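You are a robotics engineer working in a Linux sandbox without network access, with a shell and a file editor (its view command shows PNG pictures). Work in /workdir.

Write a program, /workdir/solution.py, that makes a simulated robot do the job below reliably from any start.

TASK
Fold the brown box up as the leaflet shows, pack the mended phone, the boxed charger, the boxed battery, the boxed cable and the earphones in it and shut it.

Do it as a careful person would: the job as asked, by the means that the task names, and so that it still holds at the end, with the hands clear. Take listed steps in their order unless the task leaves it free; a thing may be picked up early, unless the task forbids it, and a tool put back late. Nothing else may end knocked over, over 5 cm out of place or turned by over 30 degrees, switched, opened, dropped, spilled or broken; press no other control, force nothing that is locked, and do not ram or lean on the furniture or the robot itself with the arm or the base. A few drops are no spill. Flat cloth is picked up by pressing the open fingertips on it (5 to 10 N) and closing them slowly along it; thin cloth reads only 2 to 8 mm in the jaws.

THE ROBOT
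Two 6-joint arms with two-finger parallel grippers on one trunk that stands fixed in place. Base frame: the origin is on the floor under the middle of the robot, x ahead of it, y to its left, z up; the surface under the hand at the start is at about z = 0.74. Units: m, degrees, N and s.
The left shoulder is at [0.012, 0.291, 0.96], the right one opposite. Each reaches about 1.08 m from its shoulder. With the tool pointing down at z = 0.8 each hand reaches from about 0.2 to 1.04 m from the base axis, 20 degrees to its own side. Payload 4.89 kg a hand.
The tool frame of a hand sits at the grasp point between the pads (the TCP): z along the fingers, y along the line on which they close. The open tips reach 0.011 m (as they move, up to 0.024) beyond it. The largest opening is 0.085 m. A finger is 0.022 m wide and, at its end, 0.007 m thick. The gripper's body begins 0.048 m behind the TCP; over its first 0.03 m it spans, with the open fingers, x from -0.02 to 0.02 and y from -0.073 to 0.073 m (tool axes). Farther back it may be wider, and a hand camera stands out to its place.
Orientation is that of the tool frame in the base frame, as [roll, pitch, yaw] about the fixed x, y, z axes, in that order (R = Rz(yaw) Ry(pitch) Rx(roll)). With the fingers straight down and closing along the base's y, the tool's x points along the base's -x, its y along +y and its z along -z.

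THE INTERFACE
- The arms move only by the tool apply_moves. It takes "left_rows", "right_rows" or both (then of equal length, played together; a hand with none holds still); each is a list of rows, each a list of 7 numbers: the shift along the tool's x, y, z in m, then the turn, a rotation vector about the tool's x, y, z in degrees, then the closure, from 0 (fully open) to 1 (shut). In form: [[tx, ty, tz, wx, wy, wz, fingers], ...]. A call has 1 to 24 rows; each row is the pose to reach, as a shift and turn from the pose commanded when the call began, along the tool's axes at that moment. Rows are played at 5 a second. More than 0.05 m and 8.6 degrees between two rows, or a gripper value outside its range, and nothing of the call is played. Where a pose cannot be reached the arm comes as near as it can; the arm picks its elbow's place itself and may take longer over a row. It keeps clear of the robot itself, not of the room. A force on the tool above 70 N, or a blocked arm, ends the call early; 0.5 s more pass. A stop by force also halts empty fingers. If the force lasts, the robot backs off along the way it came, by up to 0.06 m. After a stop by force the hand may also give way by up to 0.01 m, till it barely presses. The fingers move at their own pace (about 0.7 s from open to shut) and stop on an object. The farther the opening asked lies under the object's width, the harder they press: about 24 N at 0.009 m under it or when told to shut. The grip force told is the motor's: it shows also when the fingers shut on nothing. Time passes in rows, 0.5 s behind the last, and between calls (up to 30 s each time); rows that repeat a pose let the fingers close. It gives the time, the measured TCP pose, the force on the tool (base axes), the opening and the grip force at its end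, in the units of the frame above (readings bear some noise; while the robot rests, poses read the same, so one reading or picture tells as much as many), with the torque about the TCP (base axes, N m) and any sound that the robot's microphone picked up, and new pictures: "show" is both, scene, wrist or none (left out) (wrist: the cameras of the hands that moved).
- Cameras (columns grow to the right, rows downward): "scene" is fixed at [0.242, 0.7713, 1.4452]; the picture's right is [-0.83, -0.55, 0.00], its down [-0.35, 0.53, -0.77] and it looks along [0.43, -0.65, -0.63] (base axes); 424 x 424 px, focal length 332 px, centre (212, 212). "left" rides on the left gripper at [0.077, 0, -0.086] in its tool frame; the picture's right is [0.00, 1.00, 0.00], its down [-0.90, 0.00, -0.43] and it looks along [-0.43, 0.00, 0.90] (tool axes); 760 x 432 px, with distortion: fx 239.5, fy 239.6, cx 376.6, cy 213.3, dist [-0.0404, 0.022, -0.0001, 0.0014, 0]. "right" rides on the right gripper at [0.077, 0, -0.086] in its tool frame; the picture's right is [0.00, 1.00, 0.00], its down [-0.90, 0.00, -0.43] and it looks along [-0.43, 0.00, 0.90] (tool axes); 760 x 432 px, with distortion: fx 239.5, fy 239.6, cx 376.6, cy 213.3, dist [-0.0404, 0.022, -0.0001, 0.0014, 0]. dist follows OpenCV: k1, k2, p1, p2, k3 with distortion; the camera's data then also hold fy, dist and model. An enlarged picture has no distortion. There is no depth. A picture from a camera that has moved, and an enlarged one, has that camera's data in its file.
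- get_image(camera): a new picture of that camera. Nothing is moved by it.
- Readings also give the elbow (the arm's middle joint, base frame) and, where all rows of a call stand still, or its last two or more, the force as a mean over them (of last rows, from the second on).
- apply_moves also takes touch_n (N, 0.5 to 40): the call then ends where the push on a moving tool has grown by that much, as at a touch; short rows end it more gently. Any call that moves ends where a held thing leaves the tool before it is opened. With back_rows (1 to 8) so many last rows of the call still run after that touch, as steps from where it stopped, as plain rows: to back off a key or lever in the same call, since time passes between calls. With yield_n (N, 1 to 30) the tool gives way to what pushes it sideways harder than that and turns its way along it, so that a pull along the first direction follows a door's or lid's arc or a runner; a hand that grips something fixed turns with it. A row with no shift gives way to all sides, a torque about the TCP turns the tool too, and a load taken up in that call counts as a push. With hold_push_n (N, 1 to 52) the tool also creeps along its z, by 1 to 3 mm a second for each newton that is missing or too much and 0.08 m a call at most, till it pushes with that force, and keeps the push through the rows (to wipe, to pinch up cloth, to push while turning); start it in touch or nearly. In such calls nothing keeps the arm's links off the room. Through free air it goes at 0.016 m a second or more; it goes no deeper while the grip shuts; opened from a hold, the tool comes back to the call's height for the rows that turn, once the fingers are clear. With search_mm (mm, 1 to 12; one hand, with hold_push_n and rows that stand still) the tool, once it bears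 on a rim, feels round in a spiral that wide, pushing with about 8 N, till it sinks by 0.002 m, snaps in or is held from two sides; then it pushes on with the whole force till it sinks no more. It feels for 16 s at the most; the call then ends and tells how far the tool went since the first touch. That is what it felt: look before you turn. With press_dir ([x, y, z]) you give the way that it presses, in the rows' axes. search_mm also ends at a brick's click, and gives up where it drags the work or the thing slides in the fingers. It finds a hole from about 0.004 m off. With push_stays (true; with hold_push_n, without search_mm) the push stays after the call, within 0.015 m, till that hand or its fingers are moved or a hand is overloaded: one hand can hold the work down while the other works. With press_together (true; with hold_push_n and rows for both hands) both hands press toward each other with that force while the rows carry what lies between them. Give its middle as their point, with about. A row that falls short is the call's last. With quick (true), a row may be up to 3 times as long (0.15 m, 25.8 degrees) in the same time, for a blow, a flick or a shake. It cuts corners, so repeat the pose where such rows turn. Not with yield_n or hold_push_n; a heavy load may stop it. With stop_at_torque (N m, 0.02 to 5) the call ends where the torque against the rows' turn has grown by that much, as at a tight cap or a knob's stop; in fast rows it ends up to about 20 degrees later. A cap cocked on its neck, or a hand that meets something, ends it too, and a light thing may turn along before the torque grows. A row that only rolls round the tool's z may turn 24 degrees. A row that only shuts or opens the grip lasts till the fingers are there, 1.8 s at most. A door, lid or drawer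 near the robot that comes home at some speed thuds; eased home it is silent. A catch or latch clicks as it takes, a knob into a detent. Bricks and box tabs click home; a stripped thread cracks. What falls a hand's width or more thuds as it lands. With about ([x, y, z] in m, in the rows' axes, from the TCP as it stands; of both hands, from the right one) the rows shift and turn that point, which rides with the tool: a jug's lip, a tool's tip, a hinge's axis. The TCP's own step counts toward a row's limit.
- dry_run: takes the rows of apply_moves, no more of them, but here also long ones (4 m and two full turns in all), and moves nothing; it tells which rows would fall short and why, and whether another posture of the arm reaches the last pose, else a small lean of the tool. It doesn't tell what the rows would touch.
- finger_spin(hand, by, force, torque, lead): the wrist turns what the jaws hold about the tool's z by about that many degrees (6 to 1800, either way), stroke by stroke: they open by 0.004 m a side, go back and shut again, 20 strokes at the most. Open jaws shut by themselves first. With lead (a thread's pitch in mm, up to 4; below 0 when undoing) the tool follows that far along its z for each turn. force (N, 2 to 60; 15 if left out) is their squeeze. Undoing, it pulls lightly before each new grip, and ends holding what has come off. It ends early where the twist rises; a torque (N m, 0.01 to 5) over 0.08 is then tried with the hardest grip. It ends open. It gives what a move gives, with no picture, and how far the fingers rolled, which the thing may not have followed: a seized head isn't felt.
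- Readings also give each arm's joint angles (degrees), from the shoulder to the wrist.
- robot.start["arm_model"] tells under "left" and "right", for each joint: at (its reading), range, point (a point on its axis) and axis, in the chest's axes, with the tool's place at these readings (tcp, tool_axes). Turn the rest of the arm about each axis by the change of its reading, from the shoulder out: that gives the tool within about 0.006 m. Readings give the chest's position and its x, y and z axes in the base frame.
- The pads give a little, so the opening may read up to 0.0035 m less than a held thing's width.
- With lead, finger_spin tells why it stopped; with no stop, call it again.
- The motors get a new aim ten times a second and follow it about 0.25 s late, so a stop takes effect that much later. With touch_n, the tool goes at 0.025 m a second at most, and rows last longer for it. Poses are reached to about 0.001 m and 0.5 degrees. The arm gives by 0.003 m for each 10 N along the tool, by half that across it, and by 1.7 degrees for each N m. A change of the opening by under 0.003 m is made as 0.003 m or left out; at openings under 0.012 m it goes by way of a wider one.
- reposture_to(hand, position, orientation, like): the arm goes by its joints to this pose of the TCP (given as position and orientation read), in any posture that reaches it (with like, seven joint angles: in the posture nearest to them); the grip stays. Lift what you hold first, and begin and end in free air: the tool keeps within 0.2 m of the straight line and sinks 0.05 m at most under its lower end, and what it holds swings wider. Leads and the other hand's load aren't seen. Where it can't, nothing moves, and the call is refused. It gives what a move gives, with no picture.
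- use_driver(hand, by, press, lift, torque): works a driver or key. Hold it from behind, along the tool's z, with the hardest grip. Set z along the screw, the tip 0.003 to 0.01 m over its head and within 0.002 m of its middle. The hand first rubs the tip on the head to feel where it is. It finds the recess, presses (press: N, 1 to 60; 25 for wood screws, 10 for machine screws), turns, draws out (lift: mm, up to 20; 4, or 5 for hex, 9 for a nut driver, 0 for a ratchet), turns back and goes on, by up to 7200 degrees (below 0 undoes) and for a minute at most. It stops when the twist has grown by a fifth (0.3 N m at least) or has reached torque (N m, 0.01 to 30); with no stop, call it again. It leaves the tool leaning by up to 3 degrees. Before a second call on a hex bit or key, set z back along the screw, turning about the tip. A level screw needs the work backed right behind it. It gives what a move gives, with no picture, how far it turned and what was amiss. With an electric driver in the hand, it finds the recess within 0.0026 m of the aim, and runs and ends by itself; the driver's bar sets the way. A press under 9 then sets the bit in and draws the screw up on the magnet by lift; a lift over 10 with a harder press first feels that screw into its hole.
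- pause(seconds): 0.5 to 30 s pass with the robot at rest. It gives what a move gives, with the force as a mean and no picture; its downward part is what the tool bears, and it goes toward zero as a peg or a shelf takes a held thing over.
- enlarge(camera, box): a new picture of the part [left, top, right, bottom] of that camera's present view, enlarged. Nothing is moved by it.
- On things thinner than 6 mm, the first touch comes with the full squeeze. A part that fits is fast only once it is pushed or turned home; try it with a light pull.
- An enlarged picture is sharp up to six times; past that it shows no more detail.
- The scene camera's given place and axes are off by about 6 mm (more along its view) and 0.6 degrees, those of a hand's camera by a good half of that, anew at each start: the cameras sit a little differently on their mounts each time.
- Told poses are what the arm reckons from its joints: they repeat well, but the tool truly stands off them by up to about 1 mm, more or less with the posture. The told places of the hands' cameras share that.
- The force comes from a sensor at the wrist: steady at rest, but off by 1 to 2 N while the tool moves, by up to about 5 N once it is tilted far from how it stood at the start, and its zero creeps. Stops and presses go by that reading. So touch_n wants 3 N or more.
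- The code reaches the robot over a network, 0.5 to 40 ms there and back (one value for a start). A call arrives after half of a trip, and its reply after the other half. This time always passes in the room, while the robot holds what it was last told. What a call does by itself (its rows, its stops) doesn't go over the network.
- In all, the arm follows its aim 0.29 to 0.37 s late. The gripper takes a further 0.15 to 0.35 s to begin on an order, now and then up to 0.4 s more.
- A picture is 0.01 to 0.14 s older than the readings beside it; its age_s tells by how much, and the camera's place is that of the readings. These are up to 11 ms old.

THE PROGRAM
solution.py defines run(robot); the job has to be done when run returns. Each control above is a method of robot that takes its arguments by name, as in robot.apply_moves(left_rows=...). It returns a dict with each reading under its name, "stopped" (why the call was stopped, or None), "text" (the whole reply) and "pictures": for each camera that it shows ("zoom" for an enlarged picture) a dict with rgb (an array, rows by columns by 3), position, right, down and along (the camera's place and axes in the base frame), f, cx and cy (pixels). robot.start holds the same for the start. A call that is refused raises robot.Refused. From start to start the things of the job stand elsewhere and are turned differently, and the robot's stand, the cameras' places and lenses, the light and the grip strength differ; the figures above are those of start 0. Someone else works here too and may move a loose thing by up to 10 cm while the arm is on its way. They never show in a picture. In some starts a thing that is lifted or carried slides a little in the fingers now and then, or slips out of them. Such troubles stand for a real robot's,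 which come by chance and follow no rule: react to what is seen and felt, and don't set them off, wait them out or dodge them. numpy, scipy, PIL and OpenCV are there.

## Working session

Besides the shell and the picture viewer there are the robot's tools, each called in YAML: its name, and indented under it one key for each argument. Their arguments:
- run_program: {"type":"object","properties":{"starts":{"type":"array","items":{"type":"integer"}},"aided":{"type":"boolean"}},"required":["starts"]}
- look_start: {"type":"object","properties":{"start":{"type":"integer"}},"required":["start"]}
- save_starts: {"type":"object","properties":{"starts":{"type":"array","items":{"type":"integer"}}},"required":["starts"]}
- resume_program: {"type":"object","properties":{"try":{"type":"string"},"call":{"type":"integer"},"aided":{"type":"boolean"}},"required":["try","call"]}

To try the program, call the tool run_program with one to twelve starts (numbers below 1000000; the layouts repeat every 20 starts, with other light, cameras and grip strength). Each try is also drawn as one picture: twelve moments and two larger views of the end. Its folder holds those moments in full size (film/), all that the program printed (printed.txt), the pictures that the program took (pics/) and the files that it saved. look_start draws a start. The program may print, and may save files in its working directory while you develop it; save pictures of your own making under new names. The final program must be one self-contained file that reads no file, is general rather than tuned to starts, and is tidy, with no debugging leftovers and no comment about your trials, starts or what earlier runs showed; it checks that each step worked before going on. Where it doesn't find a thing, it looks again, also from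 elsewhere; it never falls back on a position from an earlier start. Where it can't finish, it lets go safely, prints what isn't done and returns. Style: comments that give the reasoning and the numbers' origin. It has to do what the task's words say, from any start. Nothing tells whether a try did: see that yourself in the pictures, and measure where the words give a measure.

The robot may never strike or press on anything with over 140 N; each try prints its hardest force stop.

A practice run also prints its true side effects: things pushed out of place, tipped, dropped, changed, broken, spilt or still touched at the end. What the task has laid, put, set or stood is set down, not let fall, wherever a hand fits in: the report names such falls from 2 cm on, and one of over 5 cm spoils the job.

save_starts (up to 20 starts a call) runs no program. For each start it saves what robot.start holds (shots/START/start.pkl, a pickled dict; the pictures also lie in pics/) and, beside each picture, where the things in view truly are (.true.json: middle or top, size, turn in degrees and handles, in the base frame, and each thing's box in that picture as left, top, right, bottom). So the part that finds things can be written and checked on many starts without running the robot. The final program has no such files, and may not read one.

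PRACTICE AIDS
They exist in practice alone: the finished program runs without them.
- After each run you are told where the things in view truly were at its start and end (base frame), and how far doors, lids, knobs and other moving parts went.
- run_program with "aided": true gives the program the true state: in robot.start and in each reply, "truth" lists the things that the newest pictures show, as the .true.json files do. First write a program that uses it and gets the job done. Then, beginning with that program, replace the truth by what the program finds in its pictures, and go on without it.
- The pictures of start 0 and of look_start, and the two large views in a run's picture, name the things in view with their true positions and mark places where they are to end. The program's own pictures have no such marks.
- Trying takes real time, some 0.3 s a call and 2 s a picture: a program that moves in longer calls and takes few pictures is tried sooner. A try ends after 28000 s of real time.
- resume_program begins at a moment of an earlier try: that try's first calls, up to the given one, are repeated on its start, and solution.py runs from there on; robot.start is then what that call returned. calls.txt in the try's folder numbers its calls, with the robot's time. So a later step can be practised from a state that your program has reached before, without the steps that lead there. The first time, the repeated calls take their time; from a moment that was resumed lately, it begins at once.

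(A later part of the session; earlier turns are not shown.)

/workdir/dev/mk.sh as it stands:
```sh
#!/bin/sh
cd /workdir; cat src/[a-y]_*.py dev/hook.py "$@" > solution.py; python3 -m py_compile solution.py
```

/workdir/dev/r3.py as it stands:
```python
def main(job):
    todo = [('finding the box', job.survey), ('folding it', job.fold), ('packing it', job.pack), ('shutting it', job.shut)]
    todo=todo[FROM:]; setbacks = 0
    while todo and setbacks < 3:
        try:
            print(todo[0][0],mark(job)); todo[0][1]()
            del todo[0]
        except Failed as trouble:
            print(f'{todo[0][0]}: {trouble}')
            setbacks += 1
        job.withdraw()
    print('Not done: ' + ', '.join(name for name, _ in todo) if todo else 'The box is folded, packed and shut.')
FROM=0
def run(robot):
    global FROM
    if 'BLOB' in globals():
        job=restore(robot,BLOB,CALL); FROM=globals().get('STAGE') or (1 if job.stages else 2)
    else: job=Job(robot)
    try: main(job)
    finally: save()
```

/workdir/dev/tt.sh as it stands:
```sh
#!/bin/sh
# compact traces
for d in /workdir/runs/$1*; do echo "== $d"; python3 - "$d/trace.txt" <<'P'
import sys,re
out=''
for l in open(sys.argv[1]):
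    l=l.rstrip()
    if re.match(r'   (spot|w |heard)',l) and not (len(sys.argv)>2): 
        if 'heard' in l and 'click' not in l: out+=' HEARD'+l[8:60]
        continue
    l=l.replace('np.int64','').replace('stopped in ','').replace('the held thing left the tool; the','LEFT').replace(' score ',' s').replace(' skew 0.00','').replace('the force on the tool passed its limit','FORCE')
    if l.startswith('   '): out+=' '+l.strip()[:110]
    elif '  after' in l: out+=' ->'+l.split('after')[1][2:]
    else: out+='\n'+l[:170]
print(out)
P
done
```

run_program:
  starts: [1,13,8]
  aided: true

```text
start 1: the program ran to its end; ended at 392 s after 153 calls; force stops 0; side effects: parcel is still touched; parcel right side is still touched; picture: runs/076_start1/film.png
truly, at the start (base frame, m): brown box middle [0.647, 0.351, 0.741], turned 31.0 degrees; mended phone middle [0.913, 0.196, 0.754], turned -158.0 degrees; brown box inside top [0.647, 0.352, 0.743], turned 31.0 degrees; boxed charger middle [0.966, 0.119, 0.758], turned -165.0 degrees; boxed battery middle [0.867, 0.085, 0.754], turned -156.0 degrees; boxed cable middle [0.995, 0.034, 0.755], turned -159.0 degrees; earphones middle [0.896, 0.0, 0.755], turned -167.0 degrees; brown box left side middle [0.532, 0.283, 0.741], turned to 0.0 degrees (shut 90.0, open 0.0); brown box left back ear middle [0.48, 0.372, 0.741], turned to 0.0 degrees (shut 90.0, open 0.0); brown box back wall middle [0.595, 0.441, 0.741], turned to -0.0 degrees (shut 90.0, open 0.0); brown box left front ear middle [0.586, 0.191, 0.741], turned to -0.0 degrees (shut 90.0, open 0.0); brown box left lid wing middle [0.436, 0.466, 0.741], turned to 0.0 degrees (shut 90.0, open 0.0); brown box front wall middle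 [0.7, 0.261, 0.741], turned to -0.0 degrees (shut 90.0, open 0.0); brown box lid middle [0.544, 0.526, 0.741], turned to 0.0 degrees (shut 90.0, open 0.0); brown box wall top middle [0.714, 0.239, 0.741], turned to -0.0 degrees (shut 90.0, open 0.0); brown box inner wall middle [0.726, 0.217, 0.741], turned to -0.0 degrees (shut 90.0, open 0.0)
truly, at the end (base frame, m): brown box middle [0.642, 0.343, 0.741], turned 40.0 degrees; mended phone middle [0.913, 0.196, 0.754], turned -158.0 degrees; brown box inside top [0.641, 0.345, 0.743], turned 40.0 degrees; boxed charger middle [0.966, 0.119, 0.758], turned -165.0 degrees; boxed cable middle [0.995, 0.034, 0.755], turned -159.0 degrees; brown box right side middle [0.728, 0.416, 0.764], turned to 86.5 degrees (shut 90.0, open 0.0); brown box right back ear middle [0.657, 0.462, 0.765], turned to 82.3 degrees (shut 90.0, open 0.0); brown box right front ear middle [0.758, 0.336, 0.766], turned to 84.8 degrees (shut 90.0, open 0.0); brown box back wall middle [0.575, 0.423, 0.741], turned to 0.0 degrees (shut 90.0, open 0.0); brown box front wall middle [0.709, 0.263, 0.742], turned to 0.0 degrees (shut 90.0, open 0.0); brown box wall top middle [0.725, 0.243, 0.742], turned to -0.0 degrees (shut 90.0, open 0.0); brown box left front ear middle [0.629, 0.228, 0.764], turned to 86.1 degrees (shut 90.0, open 0.0); brown box left back ear middle [0.523, 0.35, 0.764], turned to 83.5 degrees (shut 90.0, open 0.0); brown box left side middle [0.556, 0.272, 0.764], turned to 89.1 degrees (shut 90.0, open 0.0); brown box inner wall middle [0.741, 0.224, 0.742], turned to -0.0 degrees (shut 90.0, open 0.0); brown box lid middle [0.511, 0.499, 0.742], turned to -0.0 degrees (shut 90.0, open 0.0)
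truly, parts that move: brown box left side turns from 90 (shut) to 0 (open) degrees: 0 at the start, 0 to 159.9 on the way, 89.1 at the end; brown box left back ear turns from 90 (shut) to 0 (open) degrees: 0 at the start, -75.6 to 142.2 on the way, 83.5 at the end; brown box back wall turns from 90 (shut) to 0 (open) degrees: -0 at the start, -0.2 to -0 on the way, 0 at the end; brown box left front ear turns from 90 (shut) to 0 (open) degrees: -0 at the start, -75.6 to 146.6 on the way, 86.1 at the end; brown box left lid wing turns from 90 (shut) to 0 (open) degrees: 0 at the start, 0 to 0 on the way, 0 at the end; brown box front wall turns from 90 (shut) to 0 (open) degrees: -0 at the start, -0 to 0.1 on the way, 0 at the end; brown box lid turns from 90 (shut) to 0 (open) degrees: 0 at the start, 0 to 0.1 on the way, -0 at the end; brown box wall top turns from 90 (shut) to 0 (open) degrees: -0 at the start, -0 to -0 on the way, -0 at the end
392   after r err=[2.1, -1.1],0.4 ls=90/89 lfe=85/86 lbe=87/84

start 13: the program ran to its end; ended at 323 s after 123 calls; force stops 0; side effects: parcel is still touched; picture: runs/076_start13/film.png
truly, at the start (base frame, m): brown box middle [0.641, -0.051, 0.741], turned -61.0 degrees; mended phone middle [0.86, -0.431, 0.754], turned 87.0 degrees; brown box inside top [0.643, -0.05, 0.743], turned -61.0 degrees; boxed charger middle [0.768, -0.446, 0.758], turned 80.0 degrees; boxed battery middle [0.78, -0.341, 0.754], turned 89.0 degrees; boxed cable middle [0.679, -0.436, 0.755], turned 86.0 degrees; earphones middle [0.691, -0.331, 0.755], turned 78.0 degrees; brown box left back ear middle [0.666, 0.117, 0.741], turned to 0.0 degrees (shut 90.0, open 0.0); brown box left side middle [0.575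, 0.066, 0.741], turned to 0.0 degrees (shut 90.0, open 0.0); brown box back wall middle [0.732, 0.001, 0.741], turned to -0.0 degrees (shut 90.0, open 0.0); brown box left lid wing middle [0.76, 0.159, 0.741], turned to 0.0 degrees (shut 90.0, open 0.0); brown box lid middle [0.818, 0.049, 0.741], turned to 0.0 degrees (shut 90.0, open 0.0); brown box left front ear middle [0.482, 0.014, 0.741], turned to -0.0 degrees (shut 90.0, open 0.0); brown box front wall middle [0.55, -0.102, 0.741], turned to -0.0 degrees (shut 90.0, open 0.0); brown box wall top middle [0.528, -0.115, 0.741], turned to -0.0 degrees (shut 90.0, open 0.0); brown box lid flap middle [0.901, 0.096, 0.741], turned to 0.0 degrees (shut 90.0, open 0.0)
truly, at the end (base frame, m): brown box middle [0.645, -0.052, 0.741], turned -62.0 degrees; brown box inside top [0.646, -0.051, 0.743], turned -62.0 degrees; boxed battery middle [0.78, -0.341, 0.754], turned 89.0 degrees; brown box right front ear middle [0.612, -0.164, 0.765], turned to 82.7 degrees (shut 90.0, open 0.0); brown box right side middle [0.698, -0.15, 0.764], turned to 88.5 degrees (shut 90.0, open 0.0); brown box front wall middle [0.553, -0.101, 0.742], turned to 0.0 degrees (shut 90.0, open 0.0); brown box wall top middle [0.53, -0.113, 0.742], turned to -0.0 degrees (shut 90.0, open 0.0); brown box right back ear middle [0.757, -0.09, 0.765], turned to 83.5 degrees (shut 90.0, open 0.0); brown box inner wall middle [0.508, -0.125, 0.742], turned to -0.0 degrees (shut 90.0, open 0.0); brown box left back ear middle [0.674, 0.062, 0.764], turned to 86.4 degrees (shut 90.0, open 0.0); brown box left side middle [0.592, 0.047, 0.764], turned to 88.7 degrees (shut 90.0, open 0.0); brown box left front ear middle [0.533, -0.017, 0.765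], turned to 83.4 degrees (shut 90.0, open 0.0); brown box back wall middle [0.737, -0.002, 0.741], turned to 0.0 degrees (shut 90.0, open 0.0); brown box left lid wing middle [0.767, 0.155, 0.742], turned to 0.0 degrees (shut 90.0, open 0.0); brown box lid middle [0.824, 0.045, 0.742], turned to -0.0 degrees (shut 90.0, open 0.0); brown box right lid wing middle [0.885, -0.063, 0.741], turned to 0.0 degrees (shut 90.0, open 0.0)
truly, parts that move: brown box left back ear turns from 90 (shut) to 0 (open) degrees: 0 at the start, -73.7 to 146.9 on the way, 86.4 at the end; brown box left side turns from 90 (shut) to 0 (open) degrees: 0 at the start, 0 to 159.4 on the way, 88.7 at the end; brown box back wall turns from 90 (shut) to 0 (open) degrees: -0 at the start, -0 to -0 on the way, 0 at the end; brown box left lid wing turns from 90 (shut) to 0 (open) degrees: 0 at the start, 0 to 0 on the way, 0 at the end; brown box lid turns from 90 (shut) to 0 (open) degrees: 0 at the start, 0 to 0 on the way, -0 at the end; brown box left front ear turns from 90 (shut) to 0 (open) degrees: -0 at the start, -73.7 to 142.3 on the way, 83.4 at the end; brown box front wall turns from 90 (shut) to 0 (open) degrees: -0 at the start, -0 to -0 on the way, 0 at the end; brown box wall top turns from 90 (shut) to 0 (open) degrees: -0 at the start, -0 to -0 on the way, -0 at the end
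323   after l err=[-1.8, 1.8],-0.3 ls=90/89 lfe=91/83 lbe=113/86

start 8: the program ran to its end; ended at 316 s after 122 calls; force stops 0; side effects: parcel is still touched; picture: runs/076_start8/film.png
truly, at the start (base frame, m): brown box middle [0.486, -0.086, 0.741], turned -103.0 degrees; mended phone middle [0.648, -0.431, 0.754], turned 148.0 degrees; brown box inside top [0.487, -0.087, 0.743], turned -103.0 degrees; boxed charger middle [0.618, -0.519, 0.758], turned 141.0 degrees; boxed battery middle [0.531, -0.459, 0.754], turned 150.0 degrees; boxed cable middle [0.567, -0.593, 0.755], turned 147.0 degrees; earphones middle [0.48, -0.533, 0.755], turned 139.0 degrees; brown box back wall middle [0.587, -0.11, 0.741], turned to -0.0 degrees (shut 90.0, open 0.0); brown box left back ear middle [0.617, 0.02, 0.741], turned to 0.0 degrees (shut 90.0, open 0.0); brown box left side middle [0.517, 0.044, 0.741], turned to 0.0 degrees (shut 90.0, open 0.0); brown box lid middle [0.683, -0.133, 0.741], turned to 0.0 degrees (shut 90.0, open 0.0); brown box left lid wing middle [0.715, -0.013, 0.741], turned to 0.0 degrees (shut 90.0, open 0.0); small black mat middle [0.57, -0.492, 0.743], turned 145.0 degrees; brown box front wall middle [0.384, -0.062, 0.741], turned to -0.0 degrees (shut 90.0, open 0.0); brown box right back ear middle [0.556, -0.241, 0.741], turned to 0.0 degrees (shut 90.0, open 0.0); brown box right side middle [0.455, -0.217, 0.741], turned to 0.0 degrees (shut 90.0, open 0.0)
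truly, at the end (base frame, m): brown box middle [0.488, -0.087, 0.741], turned -103.0 degrees; mended phone middle [0.648, -0.431, 0.754], turned 148.0 degrees; brown box inside top [0.49, -0.088, 0.743], turned -103.0 degrees; brown box right side middle [0.462, -0.196, 0.764], turned to 89.0 degrees (shut 90.0, open 0.0); brown box right back ear middle [0.546, -0.19, 0.764], turned to 84.5 degrees (shut 90.0, open 0.0); brown box right front ear middle [0.39, -0.149, 0.765], turned to 83.7 degrees (shut 90.0, open 0.0); brown box back wall middle [0.59, -0.112, 0.741], turned to 0.0 degrees (shut 90.0, open 0.0); brown box left back ear middle [0.587, -0.022, 0.764], turned to 85.1 degrees (shut 90.0, open 0.0); brown box front wall middle [0.387, -0.063, 0.742], turned to 0.0 degrees (shut 90.0, open 0.0); brown box wall top middle [0.362, -0.057, 0.742], turned to -0.0 degrees (shut 90.0, open 0.0); brown box left side middle [0.514, 0.022, 0.764], turned to 89.1 degrees (shut 90.0, open 0.0); brown box left front ear middle [0.429, 0.013, 0.764], turned to 84.2 degrees (shut 90.0, open 0.0); brown box inner wall middle [0.337, -0.051, 0.742], turned to -0.0 degrees (shut 90.0, open 0.0); brown box right lid wing middle [0.66, -0.256, 0.741], turned to 0.0 degrees (shut 90.0, open 0.0); brown box lid middle [0.686, -0.135, 0.742], turned to -0.0 degrees (shut 90.0, open 0.0); brown box left lid wing middle [0.718, -0.014, 0.742], turned to 0.0 degrees (shut 90.0, open 0.0)
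truly, parts that move: brown box back wall turns from 90 (shut) to 0 (open) degrees: -0 at the start, -0 to -0 on the way, 0 at the end; brown box left back ear turns from 90 (shut) to 0 (open) degrees: 0 at the start, -75.6 to 145.6 on the way, 85.1 at the end; brown box left side turns from 90 (shut) to 0 (open) degrees: 0 at the start, 0 to 159.9 on the way, 89.1 at the end; brown box lid turns from 90 (shut) to 0 (open) degrees: 0 at the start, 0 to 0 on the way, -0 at the end; brown box left lid wing turns from 90 (shut) to 0 (open) degrees: 0 at the start, 0 to 0 on the way, 0 at the end; brown box front wall turns from 90 (shut) to 0 (open) degrees: -0 at the start, -0 to -0 on the way, 0 at the end; brown box right back ear turns from 90 (shut) to 0 (open) degrees: 0 at the start, -75.4 to 144.5 on the way, 84.5 at the end; brown box right side turns from 90 (shut) to 0 (open) degrees: 0 at the start, 0 to 159.9 on the way, 89 at the end
316   after l err=[-0.3, 1.8],0.1 ls=90/89 lfe=81/84 lbe=87/85
```

```bash
cd /workdir && dev/tt.sh 076
```

```text
== /workdir/runs/076_start1

58 survey front [0.7  0.71] 0.532 wall -0.846 tall 1604 err=[1.8, -1.5],-0.2
58 #32 right side by left s30 v0 skew 0.11 pin (-35, 70) 25 lifted 1.3
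right side: the edge of the right side slipped off the pad -> err=[2.5, -0.2],0.3 rs=12/12 rfe=1/-0 rbe=-0/-0
102 #49 right side by left s29 v1 skew 0.11 pin (-35, 70) 25 shift -1.6 held 14.2 -> err=[2.6, -0.5],0.5 rs=88/88 rfe=-37/-37 rbe=-39/-37
147 #67 left side by left s7 v5 skew 0.26 pin (-35, -70) 38 lifted 11.0 shift -4.4 held 16.3 -> err=[2.8, -0.1],0.4 ls=89/88 lfe=-39/-39 lbe=-39/0
208 #90 right ears by left s30 v0 pin (0, 40) 25 -> err=[2.6, -0.5],0.3 rs=89/88 rfe=85/85 rbe=88/82
311 relocated [-20. -19.] 10 cpu 3 err=[2.8, -0.5],0.3
311 #127 left ears by right s20 v0 pin (0, -40) 25 -> err=[2.1, -1.1],0.4 ls=90/89 lfe=85/86 lbe=87/84
== /workdir/runs/076_start13

57 survey front [1. 0.] 0.432 wall -0.583 tall 1474 err=[0.4, 1.8],-0.2
57 #31 left side by left s30 v0 skew 0.11 pin (-35, -70) 25 lifted 11.9 shift -5.0 held 12.8 -> err=[-1.7, 1.7],-0.3 ls=90/88 lfe=-37/-37 lbe=-39/-37
111 #52 right side by right s24 v1 skew 0.21 pin (58, 70) 25 lifted 10.4 shift -0.8 held 14.1 -> err=[0.8, 1.7],-0.3 rs=87/88 rfe=-38/-37 rbe=-37/-37 pinF31 d5
178 #76 right ears by right s35 v1 pin (58, 70) 25 -> err=[0.8, 1.0],-0.3 rs=88/88 rfe=84/-37 rbe=85/84
236 #95 left ears by left s30 v0 pin (-35, -70) 25 -> err=[-1.8, 1.8],-0.3 ls=90/89 lfe=91/83 lbe=113/86
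== /workdir/runs/076_start8

58 survey front [1. 0.] 0.336 wall -0.684 tall 1622 err=[-1.4, -0.6],-0.4
58 #31 left side by left s30 v0 skew 0.11 pin (35, -70) 25 lifted 12.3 shift -4.6 held 17.3 -> err=[0.1, 1.7],-0.0 ls=89/88 lfe=-38/0 lbe=-40/-39
112 #52 right side by right s24 v1 skew 0.21 pin (58, 70) 25 lifted 11.0 shift -2.7 held 14.9 -> err=[-1.6, -0.6],-0.1 rs=89/88 rfe=-40/-38 rbe=-37/-38 pinF29 d4
176 #76 right ears by right s36 v1 pin (58, 70) 25 -> err=[-1.1, -0.5],-0.1 rs=90/89 rfe=86/84 rbe=85/84
231 #94 left ears by left s30 v0 pin (0, -70) 25 -> err=[-0.3, 1.8],0.1 ls=90/89 lfe=81/84 lbe=87/85
```

```bash
cd /workdir && dev/mk.sh dev/r3.py
```

```text
(no output)
```

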